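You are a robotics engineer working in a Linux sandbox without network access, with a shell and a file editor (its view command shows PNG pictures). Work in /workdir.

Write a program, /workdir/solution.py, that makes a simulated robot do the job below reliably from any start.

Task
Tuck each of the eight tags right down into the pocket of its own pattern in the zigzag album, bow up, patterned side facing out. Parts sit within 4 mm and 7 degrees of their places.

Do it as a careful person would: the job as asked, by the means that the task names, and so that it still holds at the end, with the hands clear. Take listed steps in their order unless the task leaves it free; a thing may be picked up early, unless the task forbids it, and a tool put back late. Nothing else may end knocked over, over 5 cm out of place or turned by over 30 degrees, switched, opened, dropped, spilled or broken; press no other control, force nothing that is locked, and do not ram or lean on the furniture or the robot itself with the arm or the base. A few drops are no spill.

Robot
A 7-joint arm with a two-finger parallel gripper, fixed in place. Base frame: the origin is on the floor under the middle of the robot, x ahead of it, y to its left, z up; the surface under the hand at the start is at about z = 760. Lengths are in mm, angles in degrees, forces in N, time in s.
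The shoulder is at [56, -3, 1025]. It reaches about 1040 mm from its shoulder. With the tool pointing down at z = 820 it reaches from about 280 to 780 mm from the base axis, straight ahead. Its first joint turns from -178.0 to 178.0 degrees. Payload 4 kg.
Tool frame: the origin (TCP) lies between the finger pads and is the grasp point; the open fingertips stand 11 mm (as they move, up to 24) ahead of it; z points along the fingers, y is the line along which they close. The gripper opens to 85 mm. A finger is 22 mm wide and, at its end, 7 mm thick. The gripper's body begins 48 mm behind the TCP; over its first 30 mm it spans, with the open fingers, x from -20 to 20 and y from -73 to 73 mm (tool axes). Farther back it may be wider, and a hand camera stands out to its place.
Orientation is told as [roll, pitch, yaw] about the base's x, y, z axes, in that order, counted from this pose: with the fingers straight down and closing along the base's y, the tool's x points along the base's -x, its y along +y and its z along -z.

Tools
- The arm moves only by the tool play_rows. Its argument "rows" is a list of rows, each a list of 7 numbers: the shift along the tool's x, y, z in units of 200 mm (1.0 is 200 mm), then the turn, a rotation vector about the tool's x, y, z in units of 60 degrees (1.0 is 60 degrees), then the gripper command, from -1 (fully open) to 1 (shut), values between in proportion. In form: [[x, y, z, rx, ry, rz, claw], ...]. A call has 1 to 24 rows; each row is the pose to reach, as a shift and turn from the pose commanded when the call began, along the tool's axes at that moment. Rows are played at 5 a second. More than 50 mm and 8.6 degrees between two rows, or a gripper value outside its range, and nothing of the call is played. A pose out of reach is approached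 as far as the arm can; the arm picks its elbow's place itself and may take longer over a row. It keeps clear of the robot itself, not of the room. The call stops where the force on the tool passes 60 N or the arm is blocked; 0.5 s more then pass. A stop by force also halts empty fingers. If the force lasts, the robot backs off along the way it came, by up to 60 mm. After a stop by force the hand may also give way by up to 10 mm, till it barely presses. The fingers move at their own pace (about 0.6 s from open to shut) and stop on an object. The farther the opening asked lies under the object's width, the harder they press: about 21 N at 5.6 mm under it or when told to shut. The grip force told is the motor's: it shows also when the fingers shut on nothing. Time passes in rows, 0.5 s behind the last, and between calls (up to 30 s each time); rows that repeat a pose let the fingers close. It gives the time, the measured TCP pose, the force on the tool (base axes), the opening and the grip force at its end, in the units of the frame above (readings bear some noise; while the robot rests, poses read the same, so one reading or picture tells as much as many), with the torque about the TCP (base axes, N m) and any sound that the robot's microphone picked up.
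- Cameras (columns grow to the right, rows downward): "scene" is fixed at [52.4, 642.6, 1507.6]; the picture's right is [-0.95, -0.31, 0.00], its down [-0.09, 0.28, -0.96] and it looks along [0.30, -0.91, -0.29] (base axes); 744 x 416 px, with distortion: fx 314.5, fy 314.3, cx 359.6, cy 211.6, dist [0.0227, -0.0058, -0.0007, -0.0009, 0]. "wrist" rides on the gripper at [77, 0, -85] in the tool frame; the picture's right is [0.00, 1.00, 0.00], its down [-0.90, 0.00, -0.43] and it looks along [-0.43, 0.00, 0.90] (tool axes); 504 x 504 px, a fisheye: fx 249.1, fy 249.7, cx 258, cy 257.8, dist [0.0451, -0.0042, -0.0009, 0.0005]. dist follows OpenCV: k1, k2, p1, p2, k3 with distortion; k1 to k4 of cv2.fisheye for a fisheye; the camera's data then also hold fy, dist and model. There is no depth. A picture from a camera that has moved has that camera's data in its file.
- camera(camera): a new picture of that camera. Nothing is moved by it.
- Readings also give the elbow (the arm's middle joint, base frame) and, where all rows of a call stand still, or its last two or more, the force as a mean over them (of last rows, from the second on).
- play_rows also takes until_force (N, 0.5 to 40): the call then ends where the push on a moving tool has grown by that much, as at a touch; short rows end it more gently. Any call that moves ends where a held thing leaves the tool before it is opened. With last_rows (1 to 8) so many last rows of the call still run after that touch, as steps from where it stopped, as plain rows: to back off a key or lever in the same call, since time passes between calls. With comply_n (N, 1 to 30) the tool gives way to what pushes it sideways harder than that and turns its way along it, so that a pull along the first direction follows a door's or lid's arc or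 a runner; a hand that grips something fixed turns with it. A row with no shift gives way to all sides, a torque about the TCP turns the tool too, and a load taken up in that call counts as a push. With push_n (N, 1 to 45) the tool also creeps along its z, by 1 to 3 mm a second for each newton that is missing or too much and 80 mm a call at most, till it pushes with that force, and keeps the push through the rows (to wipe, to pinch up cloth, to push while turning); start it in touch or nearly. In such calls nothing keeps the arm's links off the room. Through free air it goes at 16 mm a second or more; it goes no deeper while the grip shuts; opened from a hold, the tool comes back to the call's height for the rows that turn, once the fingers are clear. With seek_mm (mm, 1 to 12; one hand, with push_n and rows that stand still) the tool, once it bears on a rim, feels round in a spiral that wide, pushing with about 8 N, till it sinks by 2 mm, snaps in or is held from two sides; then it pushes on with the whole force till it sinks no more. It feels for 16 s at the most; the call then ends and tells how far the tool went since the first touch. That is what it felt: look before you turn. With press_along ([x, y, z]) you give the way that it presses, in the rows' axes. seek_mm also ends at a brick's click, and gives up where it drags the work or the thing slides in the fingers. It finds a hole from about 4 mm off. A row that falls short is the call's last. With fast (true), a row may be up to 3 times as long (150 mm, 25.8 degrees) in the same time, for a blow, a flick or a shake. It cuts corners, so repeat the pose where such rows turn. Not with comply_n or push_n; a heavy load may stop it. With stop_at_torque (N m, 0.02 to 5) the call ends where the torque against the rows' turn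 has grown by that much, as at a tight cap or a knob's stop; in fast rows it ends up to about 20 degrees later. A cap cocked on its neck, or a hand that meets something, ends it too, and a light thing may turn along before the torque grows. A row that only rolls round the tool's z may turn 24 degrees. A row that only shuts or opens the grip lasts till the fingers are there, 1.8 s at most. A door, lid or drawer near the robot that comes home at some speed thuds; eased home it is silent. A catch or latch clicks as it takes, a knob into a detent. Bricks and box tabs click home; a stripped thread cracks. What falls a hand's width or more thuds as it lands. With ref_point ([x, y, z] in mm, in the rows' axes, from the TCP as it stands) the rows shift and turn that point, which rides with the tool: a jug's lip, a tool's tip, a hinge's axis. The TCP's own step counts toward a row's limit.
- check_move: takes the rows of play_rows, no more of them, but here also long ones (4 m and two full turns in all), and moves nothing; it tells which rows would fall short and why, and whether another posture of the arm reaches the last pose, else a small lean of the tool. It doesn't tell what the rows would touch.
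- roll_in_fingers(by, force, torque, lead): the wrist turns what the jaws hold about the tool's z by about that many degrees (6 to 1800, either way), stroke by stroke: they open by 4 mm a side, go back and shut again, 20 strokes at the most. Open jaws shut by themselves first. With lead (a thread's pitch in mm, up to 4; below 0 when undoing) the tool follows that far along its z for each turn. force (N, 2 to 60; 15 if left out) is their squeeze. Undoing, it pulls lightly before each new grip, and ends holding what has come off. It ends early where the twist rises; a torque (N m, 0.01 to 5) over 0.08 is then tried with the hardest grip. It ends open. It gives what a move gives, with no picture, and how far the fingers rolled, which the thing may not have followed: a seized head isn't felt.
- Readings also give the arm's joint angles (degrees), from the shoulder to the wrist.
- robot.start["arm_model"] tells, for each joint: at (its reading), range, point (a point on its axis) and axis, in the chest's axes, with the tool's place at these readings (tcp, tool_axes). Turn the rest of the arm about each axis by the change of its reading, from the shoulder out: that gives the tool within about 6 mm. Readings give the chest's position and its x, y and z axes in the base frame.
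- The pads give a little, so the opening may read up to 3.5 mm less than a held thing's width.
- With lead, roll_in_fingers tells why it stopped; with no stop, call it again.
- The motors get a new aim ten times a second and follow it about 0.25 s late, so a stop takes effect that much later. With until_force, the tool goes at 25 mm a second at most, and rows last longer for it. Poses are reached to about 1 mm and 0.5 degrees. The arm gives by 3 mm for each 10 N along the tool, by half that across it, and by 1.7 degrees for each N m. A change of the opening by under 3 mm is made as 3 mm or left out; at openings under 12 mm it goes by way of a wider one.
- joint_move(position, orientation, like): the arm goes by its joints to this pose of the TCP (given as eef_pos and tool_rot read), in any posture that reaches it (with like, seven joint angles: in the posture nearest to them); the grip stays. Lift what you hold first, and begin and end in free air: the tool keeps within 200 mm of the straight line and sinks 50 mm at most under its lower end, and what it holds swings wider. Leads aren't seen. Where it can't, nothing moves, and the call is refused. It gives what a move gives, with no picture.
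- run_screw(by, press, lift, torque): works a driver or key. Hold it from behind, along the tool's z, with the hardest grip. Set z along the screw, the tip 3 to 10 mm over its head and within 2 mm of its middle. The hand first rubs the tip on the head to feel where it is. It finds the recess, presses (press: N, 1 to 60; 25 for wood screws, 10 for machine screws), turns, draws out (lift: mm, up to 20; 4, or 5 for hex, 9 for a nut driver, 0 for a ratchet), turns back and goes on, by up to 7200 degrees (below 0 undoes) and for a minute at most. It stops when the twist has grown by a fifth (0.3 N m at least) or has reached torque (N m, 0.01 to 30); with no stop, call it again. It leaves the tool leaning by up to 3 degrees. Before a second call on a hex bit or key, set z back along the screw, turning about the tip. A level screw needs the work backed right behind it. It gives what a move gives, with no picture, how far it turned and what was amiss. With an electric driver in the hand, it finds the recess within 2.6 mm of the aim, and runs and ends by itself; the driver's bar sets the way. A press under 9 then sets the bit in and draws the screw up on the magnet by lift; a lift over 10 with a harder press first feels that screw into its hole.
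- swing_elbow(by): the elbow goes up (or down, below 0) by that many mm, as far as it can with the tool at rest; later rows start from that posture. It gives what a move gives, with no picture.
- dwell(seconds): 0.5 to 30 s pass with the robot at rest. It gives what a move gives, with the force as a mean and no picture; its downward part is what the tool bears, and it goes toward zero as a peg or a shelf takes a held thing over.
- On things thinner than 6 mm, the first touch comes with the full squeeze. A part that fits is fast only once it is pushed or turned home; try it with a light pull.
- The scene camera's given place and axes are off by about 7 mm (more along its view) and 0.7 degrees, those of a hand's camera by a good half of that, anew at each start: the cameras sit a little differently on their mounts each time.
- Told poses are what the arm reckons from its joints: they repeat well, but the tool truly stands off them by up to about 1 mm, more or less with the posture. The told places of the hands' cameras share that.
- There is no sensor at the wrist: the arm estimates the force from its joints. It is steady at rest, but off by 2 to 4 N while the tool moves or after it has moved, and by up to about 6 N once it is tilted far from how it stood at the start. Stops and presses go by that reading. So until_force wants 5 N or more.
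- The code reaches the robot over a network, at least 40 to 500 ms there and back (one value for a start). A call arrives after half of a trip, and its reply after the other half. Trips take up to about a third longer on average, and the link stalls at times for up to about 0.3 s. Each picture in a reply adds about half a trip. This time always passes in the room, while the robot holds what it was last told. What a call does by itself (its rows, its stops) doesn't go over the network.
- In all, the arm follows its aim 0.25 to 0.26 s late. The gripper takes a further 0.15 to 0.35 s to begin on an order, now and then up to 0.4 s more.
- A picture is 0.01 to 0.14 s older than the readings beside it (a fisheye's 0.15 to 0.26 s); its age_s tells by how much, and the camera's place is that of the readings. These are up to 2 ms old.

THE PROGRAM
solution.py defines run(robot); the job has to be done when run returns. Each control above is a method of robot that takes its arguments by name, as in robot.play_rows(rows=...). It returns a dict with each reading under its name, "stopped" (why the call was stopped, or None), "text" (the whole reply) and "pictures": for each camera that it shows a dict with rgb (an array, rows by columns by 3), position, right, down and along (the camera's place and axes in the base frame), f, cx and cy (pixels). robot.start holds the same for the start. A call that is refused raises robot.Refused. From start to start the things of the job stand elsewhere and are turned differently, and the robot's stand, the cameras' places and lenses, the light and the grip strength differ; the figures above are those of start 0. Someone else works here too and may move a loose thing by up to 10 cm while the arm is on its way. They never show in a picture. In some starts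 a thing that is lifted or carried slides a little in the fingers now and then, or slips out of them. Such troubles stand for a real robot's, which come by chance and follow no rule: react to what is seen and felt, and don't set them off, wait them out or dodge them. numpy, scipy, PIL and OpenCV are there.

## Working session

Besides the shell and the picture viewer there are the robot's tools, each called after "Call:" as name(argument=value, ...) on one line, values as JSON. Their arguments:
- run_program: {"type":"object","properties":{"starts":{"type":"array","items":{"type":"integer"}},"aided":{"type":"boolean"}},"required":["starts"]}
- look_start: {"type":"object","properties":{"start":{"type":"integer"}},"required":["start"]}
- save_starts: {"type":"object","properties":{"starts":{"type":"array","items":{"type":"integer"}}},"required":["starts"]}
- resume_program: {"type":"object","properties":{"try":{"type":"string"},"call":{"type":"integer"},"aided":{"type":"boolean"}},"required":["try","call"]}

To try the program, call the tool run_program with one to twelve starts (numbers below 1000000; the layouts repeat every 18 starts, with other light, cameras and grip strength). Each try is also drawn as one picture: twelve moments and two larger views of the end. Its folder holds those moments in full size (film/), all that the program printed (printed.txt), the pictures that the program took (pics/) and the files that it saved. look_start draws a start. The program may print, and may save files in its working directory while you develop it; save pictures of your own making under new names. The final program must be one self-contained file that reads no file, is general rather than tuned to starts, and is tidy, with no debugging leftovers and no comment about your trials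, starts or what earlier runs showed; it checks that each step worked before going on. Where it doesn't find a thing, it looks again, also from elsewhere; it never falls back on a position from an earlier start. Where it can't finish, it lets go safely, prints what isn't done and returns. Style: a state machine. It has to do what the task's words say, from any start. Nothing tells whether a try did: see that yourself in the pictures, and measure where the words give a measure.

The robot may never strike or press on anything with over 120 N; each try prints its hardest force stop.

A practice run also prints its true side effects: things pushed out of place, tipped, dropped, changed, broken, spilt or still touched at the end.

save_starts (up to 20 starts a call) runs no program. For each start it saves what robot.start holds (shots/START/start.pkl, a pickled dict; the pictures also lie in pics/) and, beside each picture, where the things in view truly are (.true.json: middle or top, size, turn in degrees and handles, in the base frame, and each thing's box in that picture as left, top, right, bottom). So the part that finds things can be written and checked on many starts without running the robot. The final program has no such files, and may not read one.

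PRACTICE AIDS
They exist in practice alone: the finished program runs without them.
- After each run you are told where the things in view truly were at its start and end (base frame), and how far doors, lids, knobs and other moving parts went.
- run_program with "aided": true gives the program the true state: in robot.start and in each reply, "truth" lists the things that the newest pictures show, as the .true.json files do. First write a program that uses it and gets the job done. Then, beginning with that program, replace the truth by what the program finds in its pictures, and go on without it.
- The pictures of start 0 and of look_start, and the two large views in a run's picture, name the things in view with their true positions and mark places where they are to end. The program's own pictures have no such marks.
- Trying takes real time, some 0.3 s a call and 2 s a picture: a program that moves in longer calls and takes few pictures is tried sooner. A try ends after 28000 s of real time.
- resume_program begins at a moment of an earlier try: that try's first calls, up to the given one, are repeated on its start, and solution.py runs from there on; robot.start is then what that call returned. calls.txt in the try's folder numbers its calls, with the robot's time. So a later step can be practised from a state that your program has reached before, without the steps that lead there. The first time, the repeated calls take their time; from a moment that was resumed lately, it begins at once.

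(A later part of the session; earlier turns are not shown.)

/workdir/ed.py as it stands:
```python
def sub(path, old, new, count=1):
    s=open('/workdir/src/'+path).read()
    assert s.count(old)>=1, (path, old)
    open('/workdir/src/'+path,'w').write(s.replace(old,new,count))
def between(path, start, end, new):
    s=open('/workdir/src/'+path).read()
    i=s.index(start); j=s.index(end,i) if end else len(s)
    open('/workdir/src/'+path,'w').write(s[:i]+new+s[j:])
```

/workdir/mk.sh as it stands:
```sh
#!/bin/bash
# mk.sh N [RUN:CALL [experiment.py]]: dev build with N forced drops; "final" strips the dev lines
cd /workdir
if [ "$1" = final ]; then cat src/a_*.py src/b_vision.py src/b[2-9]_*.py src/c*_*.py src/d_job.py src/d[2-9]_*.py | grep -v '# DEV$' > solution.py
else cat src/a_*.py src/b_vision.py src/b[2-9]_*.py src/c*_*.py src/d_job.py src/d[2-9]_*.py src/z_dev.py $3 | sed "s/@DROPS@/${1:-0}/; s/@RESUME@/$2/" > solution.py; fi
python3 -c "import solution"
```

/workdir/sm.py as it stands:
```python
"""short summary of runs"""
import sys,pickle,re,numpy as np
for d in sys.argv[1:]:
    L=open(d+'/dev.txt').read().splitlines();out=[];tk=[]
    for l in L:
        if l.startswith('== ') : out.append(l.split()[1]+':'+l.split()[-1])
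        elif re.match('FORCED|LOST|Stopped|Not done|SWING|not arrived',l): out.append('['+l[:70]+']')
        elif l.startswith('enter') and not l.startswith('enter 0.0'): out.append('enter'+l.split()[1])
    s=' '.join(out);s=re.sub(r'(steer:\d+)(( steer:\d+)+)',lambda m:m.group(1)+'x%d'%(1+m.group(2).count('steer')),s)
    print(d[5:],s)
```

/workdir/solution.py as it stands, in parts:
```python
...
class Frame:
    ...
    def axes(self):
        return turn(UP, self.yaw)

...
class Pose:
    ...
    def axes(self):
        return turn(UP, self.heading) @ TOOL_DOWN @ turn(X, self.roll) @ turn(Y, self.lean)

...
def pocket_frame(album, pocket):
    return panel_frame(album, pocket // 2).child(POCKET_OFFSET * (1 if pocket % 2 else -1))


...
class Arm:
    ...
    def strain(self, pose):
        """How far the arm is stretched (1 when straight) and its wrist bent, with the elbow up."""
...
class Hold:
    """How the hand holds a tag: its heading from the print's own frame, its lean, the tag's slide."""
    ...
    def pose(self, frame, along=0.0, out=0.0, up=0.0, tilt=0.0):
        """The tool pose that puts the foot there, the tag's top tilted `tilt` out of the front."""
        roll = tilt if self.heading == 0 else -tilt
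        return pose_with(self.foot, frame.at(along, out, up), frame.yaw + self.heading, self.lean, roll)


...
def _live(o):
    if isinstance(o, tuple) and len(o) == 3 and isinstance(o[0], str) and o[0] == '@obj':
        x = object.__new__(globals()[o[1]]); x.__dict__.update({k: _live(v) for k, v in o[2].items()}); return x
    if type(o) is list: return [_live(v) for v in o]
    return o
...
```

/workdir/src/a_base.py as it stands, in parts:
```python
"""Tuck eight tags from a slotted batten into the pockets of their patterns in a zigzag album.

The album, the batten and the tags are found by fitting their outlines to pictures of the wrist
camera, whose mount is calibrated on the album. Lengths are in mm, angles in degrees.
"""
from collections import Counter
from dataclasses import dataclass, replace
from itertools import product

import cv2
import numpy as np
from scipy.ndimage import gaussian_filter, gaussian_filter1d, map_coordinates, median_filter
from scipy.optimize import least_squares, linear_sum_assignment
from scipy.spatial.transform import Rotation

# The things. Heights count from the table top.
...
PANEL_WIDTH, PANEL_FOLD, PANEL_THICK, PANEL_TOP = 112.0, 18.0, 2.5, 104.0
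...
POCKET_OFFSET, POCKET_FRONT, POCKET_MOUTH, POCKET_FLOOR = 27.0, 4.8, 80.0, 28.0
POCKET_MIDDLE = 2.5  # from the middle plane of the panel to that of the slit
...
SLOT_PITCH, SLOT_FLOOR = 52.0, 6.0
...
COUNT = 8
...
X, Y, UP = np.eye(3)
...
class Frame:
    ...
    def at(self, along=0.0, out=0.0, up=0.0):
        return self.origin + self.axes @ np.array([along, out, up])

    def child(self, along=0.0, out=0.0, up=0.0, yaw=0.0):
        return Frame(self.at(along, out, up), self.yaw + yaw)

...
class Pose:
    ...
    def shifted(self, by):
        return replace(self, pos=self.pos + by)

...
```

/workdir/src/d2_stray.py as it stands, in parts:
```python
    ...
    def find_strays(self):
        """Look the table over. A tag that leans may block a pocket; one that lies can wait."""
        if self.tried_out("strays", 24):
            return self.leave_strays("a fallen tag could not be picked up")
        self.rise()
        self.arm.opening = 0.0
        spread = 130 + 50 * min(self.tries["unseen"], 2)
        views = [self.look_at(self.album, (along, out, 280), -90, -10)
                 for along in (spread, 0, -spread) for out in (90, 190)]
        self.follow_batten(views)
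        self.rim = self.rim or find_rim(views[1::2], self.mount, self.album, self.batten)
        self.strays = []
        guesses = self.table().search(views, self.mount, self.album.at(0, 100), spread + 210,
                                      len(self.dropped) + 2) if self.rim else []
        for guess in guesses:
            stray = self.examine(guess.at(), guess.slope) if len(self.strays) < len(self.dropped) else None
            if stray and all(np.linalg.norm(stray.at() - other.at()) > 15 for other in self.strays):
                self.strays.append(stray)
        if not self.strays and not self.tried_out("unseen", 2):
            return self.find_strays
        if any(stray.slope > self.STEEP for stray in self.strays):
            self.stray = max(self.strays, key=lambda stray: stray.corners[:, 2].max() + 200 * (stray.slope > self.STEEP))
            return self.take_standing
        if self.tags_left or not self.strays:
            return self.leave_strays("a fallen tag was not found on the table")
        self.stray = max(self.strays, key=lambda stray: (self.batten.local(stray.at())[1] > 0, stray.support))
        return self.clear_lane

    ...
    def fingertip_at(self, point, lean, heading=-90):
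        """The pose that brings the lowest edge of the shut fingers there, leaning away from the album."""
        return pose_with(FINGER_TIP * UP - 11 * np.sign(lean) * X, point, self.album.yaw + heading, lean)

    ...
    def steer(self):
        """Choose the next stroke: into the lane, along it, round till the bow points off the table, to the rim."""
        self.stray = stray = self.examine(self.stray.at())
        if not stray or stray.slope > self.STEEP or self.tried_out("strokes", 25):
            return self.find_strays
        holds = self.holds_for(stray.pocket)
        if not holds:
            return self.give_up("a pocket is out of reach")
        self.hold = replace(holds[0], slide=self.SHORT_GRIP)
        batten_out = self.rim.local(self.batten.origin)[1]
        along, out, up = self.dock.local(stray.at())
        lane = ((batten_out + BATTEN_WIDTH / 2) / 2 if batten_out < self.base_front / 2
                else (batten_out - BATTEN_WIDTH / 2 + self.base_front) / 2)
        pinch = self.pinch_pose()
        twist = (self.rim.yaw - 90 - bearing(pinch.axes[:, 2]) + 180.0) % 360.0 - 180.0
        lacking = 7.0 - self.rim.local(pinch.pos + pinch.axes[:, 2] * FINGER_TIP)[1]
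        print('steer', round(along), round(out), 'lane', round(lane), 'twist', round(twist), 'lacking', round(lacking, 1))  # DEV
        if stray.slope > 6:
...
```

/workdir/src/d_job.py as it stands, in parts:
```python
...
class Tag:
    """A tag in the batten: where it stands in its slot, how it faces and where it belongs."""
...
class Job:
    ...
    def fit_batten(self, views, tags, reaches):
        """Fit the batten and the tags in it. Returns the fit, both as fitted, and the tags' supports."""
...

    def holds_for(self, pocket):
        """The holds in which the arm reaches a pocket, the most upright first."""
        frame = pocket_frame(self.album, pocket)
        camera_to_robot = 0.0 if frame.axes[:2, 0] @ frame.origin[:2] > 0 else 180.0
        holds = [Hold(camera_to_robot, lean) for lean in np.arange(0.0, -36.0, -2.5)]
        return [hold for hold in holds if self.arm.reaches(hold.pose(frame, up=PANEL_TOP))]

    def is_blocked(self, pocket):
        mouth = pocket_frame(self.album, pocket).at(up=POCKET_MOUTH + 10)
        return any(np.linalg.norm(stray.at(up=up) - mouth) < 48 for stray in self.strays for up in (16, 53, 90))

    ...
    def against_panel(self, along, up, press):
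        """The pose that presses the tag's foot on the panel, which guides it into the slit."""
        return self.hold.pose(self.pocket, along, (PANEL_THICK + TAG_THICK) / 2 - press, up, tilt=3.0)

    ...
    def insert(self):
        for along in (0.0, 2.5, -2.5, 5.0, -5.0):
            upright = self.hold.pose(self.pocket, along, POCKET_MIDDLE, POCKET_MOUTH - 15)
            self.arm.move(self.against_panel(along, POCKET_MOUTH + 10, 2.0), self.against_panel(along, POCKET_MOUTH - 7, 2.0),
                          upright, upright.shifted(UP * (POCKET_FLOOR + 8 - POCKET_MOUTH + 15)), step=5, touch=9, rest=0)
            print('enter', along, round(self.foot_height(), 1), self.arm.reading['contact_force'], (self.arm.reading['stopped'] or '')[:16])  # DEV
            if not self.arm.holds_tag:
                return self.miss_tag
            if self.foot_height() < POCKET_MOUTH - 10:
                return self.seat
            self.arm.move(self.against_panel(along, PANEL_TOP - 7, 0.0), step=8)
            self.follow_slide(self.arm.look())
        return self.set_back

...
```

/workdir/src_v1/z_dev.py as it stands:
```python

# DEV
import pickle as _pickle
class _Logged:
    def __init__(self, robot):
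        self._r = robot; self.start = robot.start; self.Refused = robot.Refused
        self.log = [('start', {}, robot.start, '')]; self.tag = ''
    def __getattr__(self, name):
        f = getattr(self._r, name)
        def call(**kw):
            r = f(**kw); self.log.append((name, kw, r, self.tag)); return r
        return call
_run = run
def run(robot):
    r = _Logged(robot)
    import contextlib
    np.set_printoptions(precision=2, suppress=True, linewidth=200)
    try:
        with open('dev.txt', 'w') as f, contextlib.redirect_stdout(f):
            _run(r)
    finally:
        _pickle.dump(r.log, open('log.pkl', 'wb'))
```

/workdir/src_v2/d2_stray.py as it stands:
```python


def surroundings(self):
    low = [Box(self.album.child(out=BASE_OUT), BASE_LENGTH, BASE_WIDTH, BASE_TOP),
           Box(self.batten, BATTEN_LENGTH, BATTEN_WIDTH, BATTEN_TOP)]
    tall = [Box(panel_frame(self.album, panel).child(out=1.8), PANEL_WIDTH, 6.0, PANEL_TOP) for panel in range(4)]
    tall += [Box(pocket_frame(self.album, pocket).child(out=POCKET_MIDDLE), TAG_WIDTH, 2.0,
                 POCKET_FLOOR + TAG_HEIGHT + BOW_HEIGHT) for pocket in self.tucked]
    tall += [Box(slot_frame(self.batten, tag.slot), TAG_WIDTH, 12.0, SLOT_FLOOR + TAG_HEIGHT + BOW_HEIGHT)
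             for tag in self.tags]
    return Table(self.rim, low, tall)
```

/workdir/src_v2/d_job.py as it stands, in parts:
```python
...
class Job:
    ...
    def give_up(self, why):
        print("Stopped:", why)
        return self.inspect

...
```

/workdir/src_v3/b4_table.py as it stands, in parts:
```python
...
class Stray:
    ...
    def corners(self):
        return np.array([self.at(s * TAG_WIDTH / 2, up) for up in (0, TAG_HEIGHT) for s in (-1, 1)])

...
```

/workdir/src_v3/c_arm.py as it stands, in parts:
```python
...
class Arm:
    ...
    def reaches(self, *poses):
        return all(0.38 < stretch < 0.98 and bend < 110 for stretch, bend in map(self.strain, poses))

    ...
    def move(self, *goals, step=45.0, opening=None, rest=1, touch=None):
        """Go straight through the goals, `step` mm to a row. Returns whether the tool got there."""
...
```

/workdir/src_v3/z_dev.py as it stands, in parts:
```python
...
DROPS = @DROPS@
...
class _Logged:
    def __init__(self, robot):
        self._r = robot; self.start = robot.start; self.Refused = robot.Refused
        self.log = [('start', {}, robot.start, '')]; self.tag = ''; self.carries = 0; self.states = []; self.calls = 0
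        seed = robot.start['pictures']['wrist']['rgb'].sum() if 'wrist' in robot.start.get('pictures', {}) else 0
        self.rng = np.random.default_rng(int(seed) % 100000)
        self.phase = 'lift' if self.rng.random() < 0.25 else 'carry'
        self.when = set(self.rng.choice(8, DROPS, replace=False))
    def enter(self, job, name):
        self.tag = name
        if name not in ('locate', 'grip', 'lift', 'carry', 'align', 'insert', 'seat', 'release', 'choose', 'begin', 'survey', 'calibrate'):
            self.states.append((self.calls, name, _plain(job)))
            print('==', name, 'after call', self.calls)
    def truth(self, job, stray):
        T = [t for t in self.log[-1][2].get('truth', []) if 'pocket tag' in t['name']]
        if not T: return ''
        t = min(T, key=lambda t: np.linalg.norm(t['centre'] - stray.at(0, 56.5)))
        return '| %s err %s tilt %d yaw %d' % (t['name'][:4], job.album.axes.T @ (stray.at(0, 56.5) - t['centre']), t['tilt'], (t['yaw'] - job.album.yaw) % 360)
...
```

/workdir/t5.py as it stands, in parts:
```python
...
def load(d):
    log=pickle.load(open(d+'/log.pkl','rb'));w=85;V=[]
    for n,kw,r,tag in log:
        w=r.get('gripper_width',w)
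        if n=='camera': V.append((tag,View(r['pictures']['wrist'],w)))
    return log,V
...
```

```bash
cd /workdir && python3 sm.py runs/022_start*; tail -22 runs/022_start4/dev.txt | cut -c1-220
```

```text
022_start10 read_tags:20 [FORCED DROP carry 5 11] miss_tag:58 [LOST thud] check_pocket:60 read_tags:62 find_strays:70 take_standing:87 topple:87 find_strays:201 take_standing:218 topple:218 find_strays:223 take_standing:240 topple:240 find_strays:245 clear_lane:262 steer:276x9 pinch:370 enter2.5 enter-2.5 inspect:396 finish:406
022_start11 read_tags:20 [FORCED DROP carry 2 10] miss_tag:134 [LOST thud] check_pocket:136 read_tags:138 find_strays:146 take_standing:163 topple:163 find_strays:168 take_standing:185 topple:185 find_strays:190 take_standing:207 topple:207 find_strays:212 take_standing:229 topple:229 find_strays:234 find_strays:289 clear_lane:306 steer:320 topple:324 find_strays:329 clear_lane:346 steer:346 topple:351 find_strays:356 clear_lane:373 steer:373x16 pinch:546 inspect:566 finish:576
022_start4 read_tags:20 [FORCED DROP carry 4 9] miss_tag:77 [LOST None] check_pocket:79 read_tags:82 find_strays:90 find_strays:202 find_strays:219 take_standing:236 topple:236 find_strays:241 clear_lane:258 steer:272 finish:276 [Stopped: a pocket is out of reach] [Not done: 1 of the 8 pockets have no tag.]
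022_start7 read_tags:20 [FORCED DROP carry 0 17] miss_tag:96 [LOST thud] check_pocket:98 read_tags:100 find_strays:108 find_strays:201 clear_lane:218 steer:232 topple:236 find_strays:241 clear_lane:258 steer:258x17 pinch:442 inspect:461 finish:470
022_start8 read_tags:20 [FORCED DROP lift 3 7] miss_tag:75 [LOST None] check_pocket:77 read_tags:80 find_strays:88 find_strays:200 clear_lane:217 steer:231x8 pinch:315 inspect:337 finish:347
022_start9 read_tags:20 miss_tag:75 [LOST None] check_pocket:77 read_tags:79 [FORCED DROP lift 3 7] miss_tag:95 [LOST None] check_pocket:97 read_tags:99 find_strays:107 find_strays:219 clear_lane:236 steer:250x10 pinch:356 set_back:392 read_tags:406 inspect:434 finish:444 [SWING None [-175.7, -15.2, -145.7, 108.0, -9.4, 54.6, 175.7]]
batten 0.86 [-14.2 137.6   0. ] -1.6
search 0.734
search 0.01
search 0.768
  stray fit 1.0 [-4.3  2.4  0.6  2.8  0.  -1.4]
  stray fit 0.7 [-5.4  3.   0.8  2.9  0.1 -1.4]
examine [57.1 82.7 26.6] slope 6 yaw 196 up 0.09 support 1.0 1.21 5 | yell err [-1.01  0.92  1.9 ] tilt 86 yaw 196
== clear_lane after call 258
batten grip 50.0 [-3.4, 1.3, -2.7]
batten slid 50.0 [-3.2, -0.8, -2.2] None
batten 0.72 [-186.2  233.2   -0. ] -0.1
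== steer after call 272
search 0.866
  stray fit 0.71 [-1.2  0.2  0.6  2.8 -0.1  2.8]
  stray fit 1.0 [-0.1  0.3  0.4  3.4  0.9  2.6]
examine [ 17.8 100.2   0.8] slope 0 yaw 227 up 0.0 support 1.0 1.09 5 | yell err [-1.29  0.9   0.07] tilt 90 yaw 227
== finish after call 276
batten grip 50.0 [-4.2, -1.5, 0.5]
batten slid 50.0 [-2.3, -0.4, -1.1] None
batten 0.92 [-14.6 137.4   0. ] -1.8
Stopped: a pocket is out of reach
Not done: 1 of the 8 pockets have no tag.
```

```bash
cd /workdir && grep "choose" runs/022_start4/dev.txt; grep -n "calibrate" runs/022_start4/dev.txt | cut -c1-250; cat > t25.py <<'E'
import pickle,sys,numpy as np
import solution as S
st=pickle.load(open('runs/022_start4/states.pkl','rb'))
for calls,name,plain in (st[1],st[-1]):
    job=S._live(plain)
    print(name,job.album)
    for p in (4,5,6,7):
        fr=S.pocket_frame(job.album,p)
        c=0.0 if fr.axes[:2, 0] @ fr.origin[:2] > 0 else 180.0
        print(p,c,[tuple(np.round(job.arm.strain(S.Hold(c,l).pose(fr,up=S.PANEL_TOP)),3).tolist()) for l in (0,-10,-20,-30,-35,-45)])
E
python3 t25.py; sed -n '/set_back/,$p' runs/022_start9/dev.txt | head -5; grep -n -B14 "== set_back" runs/022_start9/dev.txt | cut -c1-200
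```

```text
choose 5 7 Hold(heading=0.0, lean=-25.0, slide=0.0)
choose 3 6 Hold(heading=0.0, lean=-15.0, slide=0.0)
choose 7 5 Hold(heading=0.0, lean=-32.5, slide=0.0)
choose 1 4 Hold(heading=0.0, lean=-35.0, slide=0.0)
choose 6 3 Hold(heading=0.0, lean=-2.5, slide=0.0)
choose 0 2 Hold(heading=0.0, lean=0.0, slide=0.0)
choose 2 1 Hold(heading=0.0, lean=0.0, slide=0.0)
choose 4 0 Hold(heading=180.0, lean=0.0, slide=0.0)
2:calibrate [1. 1. 1. 1. 1. 1.] Frame(origin=array([ 706.25, -211.87,  760.27]), yaw=404.93012708529653) [-0.11  1.63  3.12  0.44 -0.05  0.02]
miss_tag Frame(origin=array([ 706.41861475, -213.22936121,  760.27421916]), yaw=np.float64(404.68077879427267))
4 0.0 [(1.014, 109.985), (1.002, 108.606), (0.992, 99.479), (0.983, 95.852), (0.979, 94.984), (0.974, 94.603)]
5 0.0 [(1.03, 109.673), (1.013, 107.654), (0.997, 100.706), (0.983, 93.478), (0.976, 91.693), (0.966, 90.096)]
6 0.0 [(1.07, 108.9), (1.011, 101.836), (0.952, 74.267), (0.893, 57.954), (0.865, 51.708), (0.811, 43.395)]
7 0.0 [(1.128, 107.901), (1.067, 100.514), (1.005, 92.853), (0.944, 63.927), (0.915, 55.732), (0.86, 44.245)]
finish Frame(origin=array([ 709.33798046, -213.95556397,  760.27421917]), yaw=np.float64(404.7740792757188))
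4 0.0 [(1.018, 109.907), (1.006, 108.537), (0.996, 101.685), (0.987, 97.153), (0.983, 96.093), (0.978, 95.455)]
5 0.0 [(1.034, 109.599), (1.016, 107.592), (1.001, 105.75), (0.987, 94.758), (0.98, 92.727), (0.97, 90.847)]
6 0.0 [(1.074, 108.834), (1.015, 101.773), (0.955, 75.022), (0.897, 58.447), (0.868, 52.134), (0.815, 43.698)]
7 0.0 [(1.131, 107.843), (1.071, 100.459), (1.009, 92.803), (0.948, 64.624), (0.919, 56.284), (0.864, 44.626)]
== set_back after call 392
== read_tags after call 406
read [0.02 0.02 0.06 0.8  0.02 0.02 0.02 0.  ] Frame(origin=array([309.83, -76.61, 760.11]), yaw=44.509767730279954) [-4.  -2.1  5.  -4.6 -0.7 -1.  -1.   0. ]
match [(3, False, 5)] [0.19]
choose 3 5 Hold(heading=0.0, lean=0.0, slide=0.0)
217-slide -1.75
218-align 0.73 33 [-0.11 -0.54 -0.17] [2.5, 36.0, 18.7, 72.4, -10.7, 70.6, -101.4] [-1.8, 0.5, 5.3]
219-enter 0.0 37.9 [-1.3, -2.4, 5.2] 
220-slide -1.75
221-seat 9.9 [-1.7, -2.0, 3.8] stopped in row 4
222-slide -1.75
223-seat 9.9 [-2.1, -1.0, 4.3] stopped in row 5
224-slide 0.5
225-align 0.79 33 [ 0.06 -0.32 -0.07] [2.8, 36.0, 19.3, 72.5, -11.1, 70.5, -101.1] [-2.5, -0.5, 2.4]
226-enter 0.0 40.2 [-1.9, 0.9, 8.3] 
227-slide 0.5
228-seat 12.3 [-0.6, -0.1, 4.7] stopped in row 4
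229-slide 0.5
230-seat 12.2 [-1.0, -0.1, 5.4] stopped in row 5
231:== set_back after call 392
```

```bash
cd /workdir && python3 - <<'E'
from ed import *
between('d_job.py','    def holds_for(self, pocket):','    def is_blocked','''    def holds_for(self, pocket):
        """The holds in which the arm reaches a pocket with ease, the most upright first; else the best one."""
        frame = pocket_frame(self.album, pocket)
        camera_to_robot = 0.0 if frame.axes[:2, 0] @ frame.origin[:2] > 0 else 180.0
        holds = (Hold(camera_to_robot, lean) for lean in np.arange(0.0, -36.0, -2.5))
        poses = {hold: hold.pose(frame, up=PANEL_TOP) for hold in holds}
        return ([hold for hold, pose in poses.items() if self.arm.reaches(pose)]
                or [min(poses, key=lambda hold: self.arm.strain(poses[hold])[0])])

''')
sub('d2_stray.py','''        holds = self.holds_for(stray.pocket)
        if not holds:
            return self.give_up("a pocket is out of reach")
        self.hold = replace(holds[0], slide=self.SHORT_GRIP)
''','''        self.hold = replace(self.holds_for(stray.pocket)[0], slide=self.SHORT_GRIP)
''')
print('ok')
E
cat > t26.py <<'E'
import pickle,sys,glob,numpy as np,os
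for d in sorted(glob.glob('runs/0*')):
    if not os.path.exists(d+'/log.pkl') or int(d[5:8])<int(sys.argv[1]) or int(d[5:8])>int(sys.argv[2]): continue
    try: log=pickle.load(open(d+'/log.pkl','rb'))
    except Exception as e: print(d,e); continue
    last={};out=[]
    for i,e in enumerate(log):
        tag=e[3] if len(e)>3 else ''
        for t in e[2].get('truth',[]) or []:
            if 'centre' not in t or 'pocket tag' in t['name']: continue
            c=np.array(t['centre'])
            if t['name'] in last and np.linalg.norm(c-last[t['name']])>8 and tag not in('clear_lane','finish'): out.append((i,tag,t['name'],(c-last[t['name']]).round().tolist()))
            last[t['name']]=c
    if out: print(d,out[:4])
E
time python3 t26.py 0 22; du -sh runs; df -h . | tail -1
```

```text
ok
4.1G	runs
/dev/vda        252G  5.8G   76G   8% /Traceback (most recent call last):
  File "/workdir/t26.py", line 8, in <module>
    tag=e[3] if len(e)>3 else ''
        ~^^^
KeyError: 3

real	0m0.128s
user	0m0.176s
sys	0m0.020s
```

```bash
cd /workdir && time python3 t26.py 5 22
```

```text
Traceback (most recent call last):
  File "/workdir/t26.py", line 8, in <module>
    tag=e[3] if len(e)>3 else ''
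        ~^^^
KeyError: 3

real	0m0.127s
user	0m0.165s
sys	0m0.024s
```

```bash
cd /workdir && sed -i "s/    last={};out=\[\]/    if not isinstance(log[0],tuple): print(d,'old format'); continue\n    last={};out=[]/" t26.py && time python3 t26.py 0 22
```

```text
runs/003_start11 old format
runs/004_start11 old format
runs/005_start11 old format
runs/017_start14 [(30, 'find_strays', 'metal table lamp', [7.0, -62.0, 7.0]), (31, 'find_strays', 'lamp button', [1.0, -7.0, 12.0]), (32, 'find_strays', 'metal table lamp', [-3.0, -64.0, 0.0]), (32, 'find_strays', 'lamp button', [14.0, -54.0, -1.0])]
real	0m4.984s
user	0m1.126s
sys	0m1.707s
```

```bash
cd /workdir && grep -n -B6 -A3 "SWING" runs/022_start9/dev.txt | cut -c1-200; python3 - <<'E'
import pickle,numpy as np,glob
for d in sorted(glob.glob('runs/02[12]*')+glob.glob('runs/019*')):
    log=pickle.load(open(d+'/log.pkl','rb'))
    J=np.array([e[2]['joint angles'] for e in log if 'joint angles' in e[2]]);E=np.array([e[2]['elbow'] for e in log if 'elbow' in e[2]])
    print(d[5:],'J1',J[:,0].min(),J[:,0].max(),'J3',J[:,2].min(),J[:,2].max(),'elbow z min',E[:,2].min())
log=pickle.load(open('runs/022_start9/log.pkl','rb'))
for i,e in enumerate(log):
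    if 'joint angles' in e[2] and e[0]!='camera' and 365<i<445 and abs(e[2]['joint angles'][0])>70: print(i,e[3],e[0],np.round(e[2]['eef_pos']),np.round(e[2]['tool_rot']),np.round(e[2]['joint angles']),np.round(e[2]['elbow']))
E
```

```text
251-tucked 5 [1.  1.2 0.7] 1.0 5 [0.34 1.07]
252-tucked 6 [-0.7  1.2 -0.2] 0.97 6 [0.09 0.44]
253-tucked 7 [-0.2  2.2 -0.1] 1.0 7 [0.15 1.11]
254-== finish after call 444
255-batten grip 50.0 [0.8, -0.5, 1.8]
256-batten slid 50.0 [-2.9, -2.6, 2.5] None
257:SWING None [-175.7, -15.2, -145.7, 108.0, -9.4, 54.6, 175.7]
258-batten 0.9 [-16.2 143.8  -0. ] 7.0
019_start0 J1 -103.5 60.8 J3 -91.9 96.1 elbow z min 1075.0
019_start1 J1 -91.8 90.2 J3 -95.6 99.8 elbow z min 1021.0
019_start2 J1 -105.1 56.4 J3 -117.3 71.4 elbow z min 1073.0
019_start3 J1 -67.4 47.7 J3 -60.3 80.4 elbow z min 1226.0
019_start5 J1 -109.4 70.2 J3 -94.0 91.5 elbow z min 1074.9
019_start6 J1 -100.2 51.3 J3 -95.4 88.6 elbow z min 1068.1
021_start3 J1 -91.6 103.7 J3 -88.4 96.4 elbow z min 887.1
022_start10 J1 -90.3 51.0 J3 -94.5 84.1 elbow z min 1068.0
022_start11 J1 -85.8 78.1 J3 -95.5 92.9 elbow z min 1054.9
022_start4 J1 -68.5 34.9 J3 -64.6 68.1 elbow z min 1194.1
022_start7 J1 -112.8 74.2 J3 -97.4 74.1 elbow z min 1064.1
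022_start8 J1 -77.7 130.8 J3 -76.1 87.7 elbow z min 1071.0
022_start9 J1 -175.7 77.7 J3 -147.9 96.0 elbow z min 1070.1
414 read_tags play_rows [ 237. -142.  940.] [  0. -10. -46.] [-122.   34. -117.  137.   44.   60.  113.] [ -74. -190. 1376.]
416 locate play_rows [ 237. -141.  960.] [  0. -10. -46.] [-123.   35. -122.  134.   41.   65.  114.] [ -83. -192. 1371.]
417 locate play_rows [269.  37. 930.] [-0. -0. 44.] [-142.    3. -148.  134.    2.   49. -142.] [3.300e+01 1.000e+00 1.445e+03]
419 locate play_rows [291. -97. 917.] [ 0. -0. 44.] [-156.   -7. -124.  130.   -8.   47.  -98.] [ 104.   36. 1442.]
421 grip play_rows [291. -97. 872.] [ 0. -0. 44.] [-157.  -17. -119.  134.  -24.   40.  -80.] [ 173.   63. 1425.]
422 grip play_rows [291. -97. 872.] [ 0. -0. 44.] [-157.  -17. -119.  134.  -24.   40.  -80.] [ 173.   63. 1426.]
423 lift play_rows [ 291.  -97. 1015.] [ 0. -0. 44.] [-135.   10. -117.  116.    9.   68. -122.] [   5.  -35. 1441.]
425 carry play_rows [613. -79. 967.] [-3. -0. 62.] [-165.  -43. -128.   70.  -33.   78.  -84.] [ 338.   92. 1328.]
427 insert play_rows [617. -81. 907.] [ 0. -0. 62.] [-168.  -48. -132.   71.  -35.   75.  -83.] [ 366.   84. 1302.]
428 seat play_rows [618. -81. 900.] [ 0. -0. 62.] [-167.  -49. -132.   72.  -36.   75.  -83.] [ 369.   86. 1298.]
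429 seat play_rows [618. -81. 900.] [ 0. -0. 62.] [-167.  -49. -132.   72.  -36.   75.  -83.] [ 369.   86. 1298.]
430 release play_rows [617. -80. 900.] [ 0. -0. 62.] [-167.  -49. -132.   72.  -36.   74.  -83.] [ 368.   86. 1298.]
431 release play_rows [618. -81. 946.] [ 0. -0. 62.] [-167.  -47. -129.   68.  -35.   81.  -84.] [ 358.   84. 1310.]
432 release play_rows [618. -81. 960.] [ 0. -0. 62.] [-168.  -46. -130.   66.  -33.   82.  -85.] [ 353.   80. 1316.]
433 release play_rows [558.  37. 941.] [ 0. -0. 62.] [-149.  -39. -128.   84.  -32.   73.  -93.] [ 283.  154. 1347.]
435 inspect play_rows [558.  36. 960.] [ 0. -0. 62.] [-149.  -38. -126.   81.  -31.   76.  -94.] [ 279.  152. 1351.]
436 inspect play_rows [ 422. -215.  963.] [  0. -42. -16.] [-163.  -18. -101.  136.  -89.   43.  -67.] [ 185.   52. 1423.]
438 inspect play_rows [ 500. -118.  964.] [  0.  -0. -64.] [-175.  -27. -146.   91.  -16.   67.  149.] [ 253.   33. 1398.]
439 inspect play_rows [ 500. -118.  963.] [  0. -42. -64.] [-125.  -34. -113.  116.   12.   27.  109.] [ 186.  202. 1372.]
441 inspect play_rows [544. -74. 964.] [  0. -42. -28.] [-140.  -19. -130.  125.   25.    4.  131.] [ 159.  103. 1421.]
443 inspect play_rows [652.  32. 963.] [  0. -42. -63.] [-131.  -50. -125.   78.    1.   54.  105.] [ 263.  256. 1291.]
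```

```bash
cd /workdir && python3 - <<'E'
import pickle,numpy as np
log=pickle.load(open('runs/021_start3/log.pkl','rb'))
for i,e in enumerate(log):
    if 'elbow' in e[2] and e[2]['elbow'][2]<1050: print(i,e[3],e[0],np.round(e[2]['eef_pos']),np.round(e[2]['tool_rot']),np.round(e[2]['joint angles']),np.round(e[2]['elbow']))
E
./mk.sh final; awk 'length>120{print FILENAME": "FNR": "length": "$0}' solution.py | cut -c1-190; python3 -m pyflakes solution.py 2>&1 | head; wc solution.py
```

```text
418 pinch play_rows [479. 165. 893.] [  90.    0. -138.] [104.  95.  72. 104.   6.  47. -22.] [-29. 409. 984.]
419 pinch play_rows [479. 164. 761.] [  90.    0. -138.] [102. 107.  64.  93.   0.  53. -31.] [-13. 394. 895.]
421 pinch play_rows [506. 136. 762.] [  90.    0. -138.] [ 98. 108.  64.  95.   1.  47. -32.] [ 11. 395. 887.]
422 pinch play_rows [506. 136. 762.] [  90.    0. -138.] [ 98. 108.  64.  95.   1.  47. -32.] [ 11. 395. 887.]
solution.py: 962: 122:         fit, self.batten, tags, supports = self.fit_batten(fronts, [Tag(slot) for slot in range(COUNT)], (10, 6, 4, 3, 2))
solution.py: 1003: 121:         return [tag for tag in self.tags if self.tries[tag.pocket] < self.MOST_TRIES and not self.is_blocked(tag.pocket)]
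solution.py: 1107: 126:             self.arm.move(self.against_panel(along, POCKET_MOUTH + 10, 2.0), self.against_panel(along, POCKET_MOUTH - 7, 2.0),
solution.py: 1108: 121:                           upright, upright.shifted(UP * (POCKET_FLOOR + 8 - POCKET_MOUTH + 15)), step=5, touch=9, rest=0)
solution.py: 1186: 122:             if self.arm.move(self.hold.pose(slot, out=out, up=SLOT_FLOOR + 1), step=3, touch=8) or not self.arm.holds_tag:
solution.py: 1259: 121:             self.stray = max(self.strays, key=lambda stray: stray.corners[:, 2].max() + 200 * (stray.slope > self.STEEP))
solution.py: 1406: 124:         ways = ([pose, pose.shifted(shift)] for up in (30, 53, 76) for lean in (0, -10, -20, -30) for heading in (-90, -120)
python3.13: No module named pyflakes
 1478  8124 73283 solution.py
```

```bash
cd /workdir && python3 - <<'E'
from ed import *
sub('d_job.py','''        fit, self.batten, tags, supports = self.fit_batten(fronts, [Tag(slot) for slot in range(COUNT)], (10, 6, 4, 3, 2))''',
'''        _, self.batten, tags, supports = self.fit_batten(fronts, list(map(Tag, range(COUNT))), (10, 6, 4, 3, 2))''')
sub('d_job.py','''        return [tag for tag in self.tags if self.tries[tag.pocket] < self.MOST_TRIES and not self.is_blocked(tag.pocket)]''',
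'''        return [tag for tag in self.tags
                if self.tries[tag.pocket] < self.MOST_TRIES and not self.is_blocked(tag.pocket)]''')
sub('d_job.py','''        for along in (0.0, 2.5, -2.5, 5.0, -5.0):
            upright = self.hold.pose(self.pocket, along, POCKET_MIDDLE, POCKET_MOUTH - 15)
            self.arm.move(self.against_panel(along, POCKET_MOUTH + 10, 2.0), self.against_panel(along, POCKET_MOUTH - 7, 2.0),
                          upright, upright.shifted(UP * (POCKET_FLOOR + 8 - POCKET_MOUTH + 15)), step=5, touch=9, rest=0)
''','''        """Slide the foot down the panel into the slit. If it catches, try a little to either side."""
        for along in (0.0, 2.5, -2.5, 5.0, -5.0):
            way = [self.against_panel(along, POCKET_MOUTH + up, 2.0) for up in (10, -7)]
            way += [self.hold.pose(self.pocket, along, POCKET_MIDDLE, up) for up in (POCKET_MOUTH - 15, POCKET_FLOOR + 8)]
            self.arm.move(*way, step=5, touch=9, rest=0)
'''.replace('''way += [self.hold.pose(self.pocket, along, POCKET_MIDDLE, up) for up in (POCKET_MOUTH - 15, POCKET_FLOOR + 8)]''','''way += [self.hold.pose(self.pocket, along, POCKET_MIDDLE, up)
                    for up in (POCKET_MOUTH - 15, POCKET_FLOOR + 8)]'''))
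sub('d_job.py','''            if self.arm.move(self.hold.pose(slot, out=out, up=SLOT_FLOOR + 1), step=3, touch=8) or not self.arm.holds_tag:
''','''            entered = self.arm.move(self.hold.pose(slot, out=out, up=SLOT_FLOOR + 1), step=3, touch=8)
            if entered or not self.arm.holds_tag:
''')
sub('d2_stray.py','''        if any(stray.slope > self.STEEP for stray in self.strays):
            self.stray = max(self.strays, key=lambda stray: stray.corners[:, 2].max() + 200 * (stray.slope > self.STEEP))
''','''        steep = [stray for stray in self.strays if stray.slope > self.STEEP]
        if steep:
            self.stray = max(steep, key=lambda stray: stray.corners[:, 2].max())
''')
sub('d2_stray.py','''        ways = ([pose, pose.shifted(shift)] for up in (30, 53, 76) for lean in (0, -10, -20, -30) for heading in (-90, -120)
                for pose in [self.fingertip_at(self.stray.at(up=up) - 0.08 * shift + 6 * UP, lean, heading)])
''','''        poses = (self.fingertip_at(self.stray.at(up=up) - 0.08 * shift + 6 * UP, lean, heading)
                 for up, lean, heading in product((30, 53, 76), (0, -10, -20, -30), (-90, -120)))
        ways = ([pose, pose.shifted(shift)] for pose in poses)
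''')
between('a_base.py','"""Tuck eight','from collections','''"""Tuck eight tags from a slotted batten into the pockets of their patterns in a zigzag album.

The album, the batten and the tags are found by fitting their outlines to pictures of the wrist
camera, whose mount is calibrated on the album. The job is a state machine (class Job):

    begin > survey > calibrate > read_tags > choose > locate > grip > lift > carry > align
          > insert > seat > release > choose ... > inspect > finish

A tag that leaves the fingers goes by miss_tag > check_pocket > read_tags > find_strays. One that
still stands is gripped again (take_standing), one that leans is laid flat (topple), and one that
lies is drawn to the table's rim and pinched there (clear_lane > steer > pinch).

Lengths are in mm, angles in degrees.
"""
''')
s=open('src/z_dev.py').read()
s=s.replace("""        self.tag = name
""","""        self.tag = name
        if DROPS < 0 and name in ('locate', 'grip', 'carry'):
            self.n = getattr(self, 'n', 0) + 1
            if self.n == self.at:
                a = self.rng.uniform(0, 6.28); d = self.rng.uniform(30, 100) * np.array([np.cos(a), np.sin(a)]); y = self.rng.uniform(-8, 8)
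                what = 'batten' if DROPS == -1 else 'album'
                setattr(job, what, getattr(job, what).child(d[0], d[1], 0, y)); print('FORCED MOVE', what, name, d, y)
""").replace("self.when = set(self.rng.choice(8, DROPS, replace=False))","self.when = set(self.rng.choice(8, max(DROPS, 0), replace=False)); self.at = 1 + 3 * int(self.rng.integers(0, 6))")
open('src/z_dev.py','w').write(s)
print('ok')
E
grep -n "FORCED" sm.py; ./mk.sh -1 && echo built
```

```text
ok
7:        elif re.match('FORCED|LOST|Stopped|Not done|SWING|not arrived',l): out.append('['+l[:70]+']')
built
```

Call:
run_program(starts=[12,13,14], aided=true)

```text
start 12: the program crashed; ended at 42 s after 29 calls; force stops 0; side effects: none; picture: runs/023_start12/film.png
truly, at the start (base frame, mm): teal pocket tag middle [556.0, 43.0, 822.0], turned -128.0 degrees; pink pocket tag middle [488.0, -36.0, 822.0], turned -128.0 degrees; yellow pocket tag middle [616.0, 127.0, 822.0], turned -128.0 degrees; black pocket tag middle [423.0, -118.0, 822.0], turned 52.0 degrees; purple pocket tag middle [588.0, 83.0, 822.0], turned -128.0 degrees; green pocket tag middle [391.0, -158.0, 822.0], turned -128.0 degrees; red pocket tag middle [459.0, -80.0, 822.0], turned -128.0 degrees; blue pocket tag middle [524.0, 2.0, 822.0], turned 52.0 degrees; slotted batten middle [506.0, -17.0, 773.0], turned -128.0 degrees; pocket album middle [633.0, -138.0, 812.0], turned -135.0 degrees
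truly, at the end (base frame, mm): teal pocket tag middle [556.0, 43.0, 822.0], turned -128.0 degrees; pink pocket tag middle [488.0, -36.0, 822.0], turned -128.0 degrees; yellow pocket tag middle [616.0, 127.0, 822.0], turned -128.0 degrees; black pocket tag middle [423.0, -118.0, 822.0], turned 52.0 degrees; purple pocket tag middle [588.0, 83.0, 822.0], turned -128.0 degrees; green pocket tag middle [391.0, -158.0, 822.0], turned -128.0 degrees; red pocket tag middle [459.0, -80.0, 822.0], turned -128.0 degrees; blue pocket tag middle [524.0, 2.0, 822.0], turned 52.0 degrees; slotted batten middle [506.0, -17.0, 773.0], turned -128.0 degrees; pocket album middle [633.0, -138.0, 812.0], turned -135.0 degrees; metal table lamp middle [732.0, -400.0, 1081.0], turned -135.0 degrees
truly, parts that move: lamp shade turns from 0 (shut) to 360 (open) degrees: 0 at the start, 0 to 0 on the way, 0 at the end; lamp button slides from 0 (shut) to 4 (open) mm: -0 at the start, -0 to -0 on the way, -0 at the end; album cover turns from 0 (shut) to 194 (open) degrees: 139.3 at the start, 139.3 to 139.3 on the way, 139.3 at the end
Traceback (most recent call last):
  File "solution.py", line 1597, in run
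    _run(r)
    ~~~~^^^
  File "solution.py", line 1526, in run
    job.run(job.begin)
    ~~~~~~~^^^^^^^^^^^
  File "solution.py", line 832, in run
    self.robot.enter(self, state.__name__)  # DEV
    ~~~~~~~~~~~~~~~~^^^^^^^^^^^^^^^^^^^^^^
  File "solution.py", line 1556, in enter
    self.n = getattr(self, 'n', 0) + 1
             ~~~~~~~~~~~~~~~~~~~~~~^~~
TypeError: unsupported operand type(s) for +: 'function' and 'int'

start 13: the program crashed; ended at 46 s after 29 calls; force stops 0; side effects: none; picture: runs/023_start13/film.png
truly, at the start (base frame, mm): teal pocket tag middle [547.0, -4.0, 822.0], turned -133.0 degrees; pink pocket tag middle [472.0, -77.0, 822.0], turned -133.0 degrees; yellow pocket tag middle [614.0, 75.0, 822.0], turned -133.0 degrees; black pocket tag middle [401.0, -153.0, 822.0], turned 47.0 degrees; purple pocket tag middle [582.0, 34.0, 822.0], turned -133.0 degrees; green pocket tag middle [365.0, -191.0, 822.0], turned -133.0 degrees; red pocket tag middle [440.0, -118.0, 822.0], turned -133.0 degrees; blue pocket tag middle [511.0, -42.0, 822.0], turned 47.0 degrees; pocket album middle [633.0, -208.0, 812.0], turned -135.0 degrees; metal table lamp middle [732.0, -470.0, 1081.0], turned -135.0 degrees; slotted batten middle [491.0, -60.0, 773.0], turned -133.0 degrees; album cover middle [496.0, -568.0, 822.0], turned to 139.3 degrees (shut 0.0, open 194.0); lamp shade middle [732.0, -470.0, 1289.0], turned to 0.0 degrees (shut 0.0, open 360.0)
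truly, at the end (base frame, mm): teal pocket tag middle [547.0, -4.0, 822.0], turned -133.0 degrees; pink pocket tag middle [472.0, -77.0, 822.0], turned -133.0 degrees; yellow pocket tag middle [614.0, 75.0, 822.0], turned -133.0 degrees; black pocket tag middle [401.0, -153.0, 822.0], turned 47.0 degrees; purple pocket tag middle [582.0, 34.0, 822.0], turned -133.0 degrees; green pocket tag middle [365.0, -191.0, 822.0], turned -133.0 degrees; red pocket tag middle [440.0, -118.0, 822.0], turned -133.0 degrees; blue pocket tag middle [511.0, -42.0, 822.0], turned 47.0 degrees; slotted batten middle [491.0, -60.0, 773.0], turned -133.0 degrees; pocket album middle [633.0, -208.0, 812.0], turned -135.0 degrees
truly, parts that move: album cover turns from 0 (shut) to 194 (open) degrees: 139.3 at the start, 139.3 to 139.3 on the way, 139.3 at the end; lamp shade turns from 0 (shut) to 360 (open) degrees: 0 at the start, 0 to 0 on the way, 0 at the end; lamp button slides from 0 (shut) to 4 (open) mm: -0 at the start, -0 to -0 on the way, -0 at the end
Traceback (most recent call last):
  File "solution.py", line 1597, in run
    _run(r)
    ~~~~^^^
  File "solution.py", line 1526, in run
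    job.run(job.begin)
    ~~~~~~~^^^^^^^^^^^
  File "solution.py", line 832, in run
    self.robot.enter(self, state.__name__)  # DEV
    ~~~~~~~~~~~~~~~~^^^^^^^^^^^^^^^^^^^^^^
  File "solution.py", line 1556, in enter
    self.n = getattr(self, 'n', 0) + 1
             ~~~~~~~~~~~~~~~~~~~~~~^~~
TypeError: unsupported operand type(s) for +: 'function' and 'int'

start 14: the program crashed; ended at 43 s after 29 calls; force stops 0; side effects: none; picture: runs/023_start14/film.png
truly, at the start (base frame, mm): teal pocket tag middle [535.0, 67.0, 822.0], turned -132.0 degrees; pink pocket tag middle [462.0, -8.0, 822.0], turned -132.0 degrees; yellow pocket tag middle [600.0, 148.0, 822.0], turned -132.0 degrees; black pocket tag middle [393.0, -86.0, 822.0], turned 48.0 degrees; purple pocket tag middle [569.0, 106.0, 822.0], turned -132.0 degrees; green pocket tag middle [359.0, -124.0, 822.0], turned -132.0 degrees; red pocket tag middle [431.0, -50.0, 822.0], turned -132.0 degrees; blue pocket tag middle [500.0, 28.0, 822.0], turned 48.0 degrees; metal table lamp middle [696.0, -364.0, 1081.0], turned -135.0 degrees; album cover middle [460.0, -462.0, 822.0], turned to 139.3 degrees (shut 0.0, open 194.0); pocket album middle [598.0, -102.0, 812.0], turned -135.0 degrees; lamp button middle [650.0, -376.0, 789.0], slid to -0.0 (shut 0.0, open 4.0); lamp shade middle [696.0, -364.0, 1289.0], turned to 0.0 degrees (shut 0.0, open 360.0); slotted batten middle [481.0, 10.0, 773.0], turned -132.0 degrees; dotted tag middle [419.0, -605.0, 840.0], turned -135.0 degrees; scrapbook album middle [412.0, -641.0, 822.0], turned -135.0 degrees
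truly, at the end (base frame, mm): teal pocket tag middle [535.0, 67.0, 822.0], turned -132.0 degrees; pink pocket tag middle [462.0, -8.0, 822.0], turned -132.0 degrees; yellow pocket tag middle [600.0, 148.0, 822.0], turned -132.0 degrees; black pocket tag middle [393.0, -86.0, 822.0], turned 48.0 degrees; purple pocket tag middle [569.0, 106.0, 822.0], turned -132.0 degrees; green pocket tag middle [359.0, -124.0, 822.0], turned -132.0 degrees; red pocket tag middle [431.0, -50.0, 822.0], turned -132.0 degrees; blue pocket tag middle [500.0, 28.0, 822.0], turned 48.0 degrees; slotted batten middle [481.0, 10.0, 773.0], turned -132.0 degrees; pocket album middle [598.0, -102.0, 812.0], turned -135.0 degrees; album cover middle [460.0, -462.0, 822.0], turned to 139.3 degrees (shut 0.0, open 194.0); metal table lamp middle [696.0, -364.0, 1081.0], turned -135.0 degrees; lamp button middle [650.0, -376.0, 789.0], slid to -0.0 (shut 0.0, open 4.0)
truly, parts that move: album cover turns from 0 (shut) to 194 (open) degrees: 139.3 at the start, 139.3 to 139.3 on the way, 139.3 at the end; lamp button slides from 0 (shut) to 4 (open) mm: -0 at the start, -0 to -0 on the way, -0 at the end; lamp shade turns from 0 (shut) to 360 (open) degrees: 0 at the start, 0 to 0 on the way, 0 at the end
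Traceback (most recent call last):
  File "solution.py", line 1597, in run
    _run(r)
    ~~~~^^^
  File "solution.py", line 1526, in run
    job.run(job.begin)
    ~~~~~~~^^^^^^^^^^^
  File "solution.py", line 832, in run
    self.robot.enter(self, state.__name__)  # DEV
    ~~~~~~~~~~~~~~~~^^^^^^^^^^^^^^^^^^^^^^
  File "solution.py", line 1556, in enter
    self.n = getattr(self, 'n', 0) + 1
             ~~~~~~~~~~~~~~~~~~~~~~^~~
TypeError: unsupported operand type(s) for +: 'function' and 'int'
```

```bash
cd /workdir && python3 sm.py runs/023_start*; ./mk.sh -2 && echo built
```

```text
023_start12 read_tags:20
023_start13 read_tags:20
023_start14 read_tags:20
built
```

```bash
cd /workdir && sed -i "s/self.n = getattr(self, 'n', 0) + 1/self.n += 1/; s/self.carries = 0; self.states/self.n = 0; self.carries = 0; self.states/" src/z_dev.py && ./mk.sh -1 && echo built
```

```text
built
```

Call:
run_program(starts=[12,13], aided=true)

```text
start 12: the program ran to its end; ended at 330 s after 224 calls; force stops 0; side effects: none; picture: runs/024_start12/film.png
truly, at the start (base frame, mm): teal pocket tag middle [556.0, 43.0, 822.0], turned -128.0 degrees; pink pocket tag middle [488.0, -36.0, 822.0], turned -128.0 degrees; yellow pocket tag middle [616.0, 127.0, 822.0], turned -128.0 degrees; black pocket tag middle [423.0, -118.0, 822.0], turned 52.0 degrees; purple pocket tag middle [588.0, 83.0, 822.0], turned -128.0 degrees; green pocket tag middle [391.0, -158.0, 822.0], turned -128.0 degrees; red pocket tag middle [459.0, -80.0, 822.0], turned -128.0 degrees; blue pocket tag middle [524.0, 2.0, 822.0], turned 52.0 degrees; slotted batten middle [506.0, -17.0, 773.0], turned -128.0 degrees; pocket album middle [633.0, -138.0, 812.0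], turned -135.0 degrees
truly, at the end (base frame, mm): teal pocket tag middle [774.0, -15.0, 844.0], turned -153.0 degrees; pink pocket tag middle [724.0, -41.0, 844.0], turned -153.0 degrees; yellow pocket tag middle [686.0, -80.0, 844.0], turned -117.0 degrees; black pocket tag middle [663.0, -129.0, 844.0], turned -117.0 degrees; purple pocket tag middle [625.0, -166.0, 844.0], turned -153.0 degrees; green pocket tag middle [577.0, -190.0, 844.0], turned -153.0 degrees; red pocket tag middle [537.0, -230.0, 844.0], turned -117.0 degrees; blue pocket tag middle [511.0, -280.0, 844.0], turned -117.0 degrees; pocket album middle [636.0, -141.0, 812.0], turned -135.0 degrees; slotted batten middle [506.0, -18.0, 773.0], turned -128.0 degrees; metal table lamp cord middle [950.0, -38.0, 769.0]; metal table lamp middle [732.0, -400.0, 1081.0], turned -135.0 degrees
truly, parts that move: lamp shade turns from 0 (shut) to 360 (open) degrees: 0 at the start, 0 to 0 on the way, 0 at the end; lamp button slides from 0 (shut) to 4 (open) mm: -0 at the start, -0 to -0 on the way, -0 at the end; album cover turns from 0 (shut) to 194 (open) degrees: 139.3 at the start, 139.3 to 139.3 on the way, 139.3 at the end; pink page turns from 0 (shut) to 186 (open) degrees: 10.6 at the start, 10.6 to 10.6 on the way, 10.6 at the end

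start 13: the program ran to its end; ended at 320 s after 204 calls; force stops 0; side effects: none; picture: runs/024_start13/film.png
truly, at the start (base frame, mm): teal pocket tag middle [547.0, -4.0, 822.0], turned -133.0 degrees; pink pocket tag middle [472.0, -77.0, 822.0], turned -133.0 degrees; yellow pocket tag middle [614.0, 75.0, 822.0], turned -133.0 degrees; black pocket tag middle [401.0, -153.0, 822.0], turned 47.0 degrees; purple pocket tag middle [582.0, 34.0, 822.0], turned -133.0 degrees; green pocket tag middle [365.0, -191.0, 822.0], turned -133.0 degrees; red pocket tag middle [440.0, -118.0, 822.0], turned -133.0 degrees; blue pocket tag middle [511.0, -42.0, 822.0], turned 47.0 degrees; pocket album middle [633.0, -208.0, 812.0], turned -135.0 degrees; metal table lamp middle [732.0, -470.0, 1081.0], turned -135.0 degrees; slotted batten middle [491.0, -60.0, 773.0], turned -133.0 degrees; album cover middle [496.0, -568.0, 822.0], turned to 139.3 degrees (shut 0.0, open 194.0); lamp shade middle [732.0, -470.0, 1289.0], turned to 0.0 degrees (shut 0.0, open 360.0)
truly, at the end (base frame, mm): teal pocket tag middle [773.0, -86.0, 844.0], turned -153.0 degrees; pink pocket tag middle [726.0, -110.0, 844.0], turned -153.0 degrees; yellow pocket tag middle [686.0, -149.0, 844.0], turned -117.0 degrees; black pocket tag middle [661.0, -199.0, 844.0], turned -117.0 degrees; purple pocket tag middle [624.0, -235.0, 844.0], turned -153.0 degrees; green pocket tag middle [576.0, -260.0, 844.0], turned -154.0 degrees; red pocket tag middle [535.0, -299.0, 844.0], turned -117.0 degrees; blue pocket tag middle [510.0, -349.0, 844.0], turned -118.0 degrees; pocket album middle [635.0, -210.0, 812.0], turned -135.0 degrees; slotted batten middle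 [491.0, -59.0, 773.0], turned -133.0 degrees; metal table lamp cord middle [950.0, -109.0, 769.0]; metal table lamp middle [732.0, -470.0, 1081.0], turned -135.0 degrees
truly, parts that move: album cover turns from 0 (shut) to 194 (open) degrees: 139.3 at the start, 139.3 to 139.3 on the way, 139.3 at the end; lamp shade turns from 0 (shut) to 360 (open) degrees: 0 at the start, 0 to 0 on the way, 0 at the end; lamp button slides from 0 (shut) to 4 (open) mm: -0 at the start, -0 to -0 on the way, -0 at the end; pink page turns from 0 (shut) to 186 (open) degrees: 10.6 at the start, 10.6 to 10.6 on the way, 10.6 at the end
```

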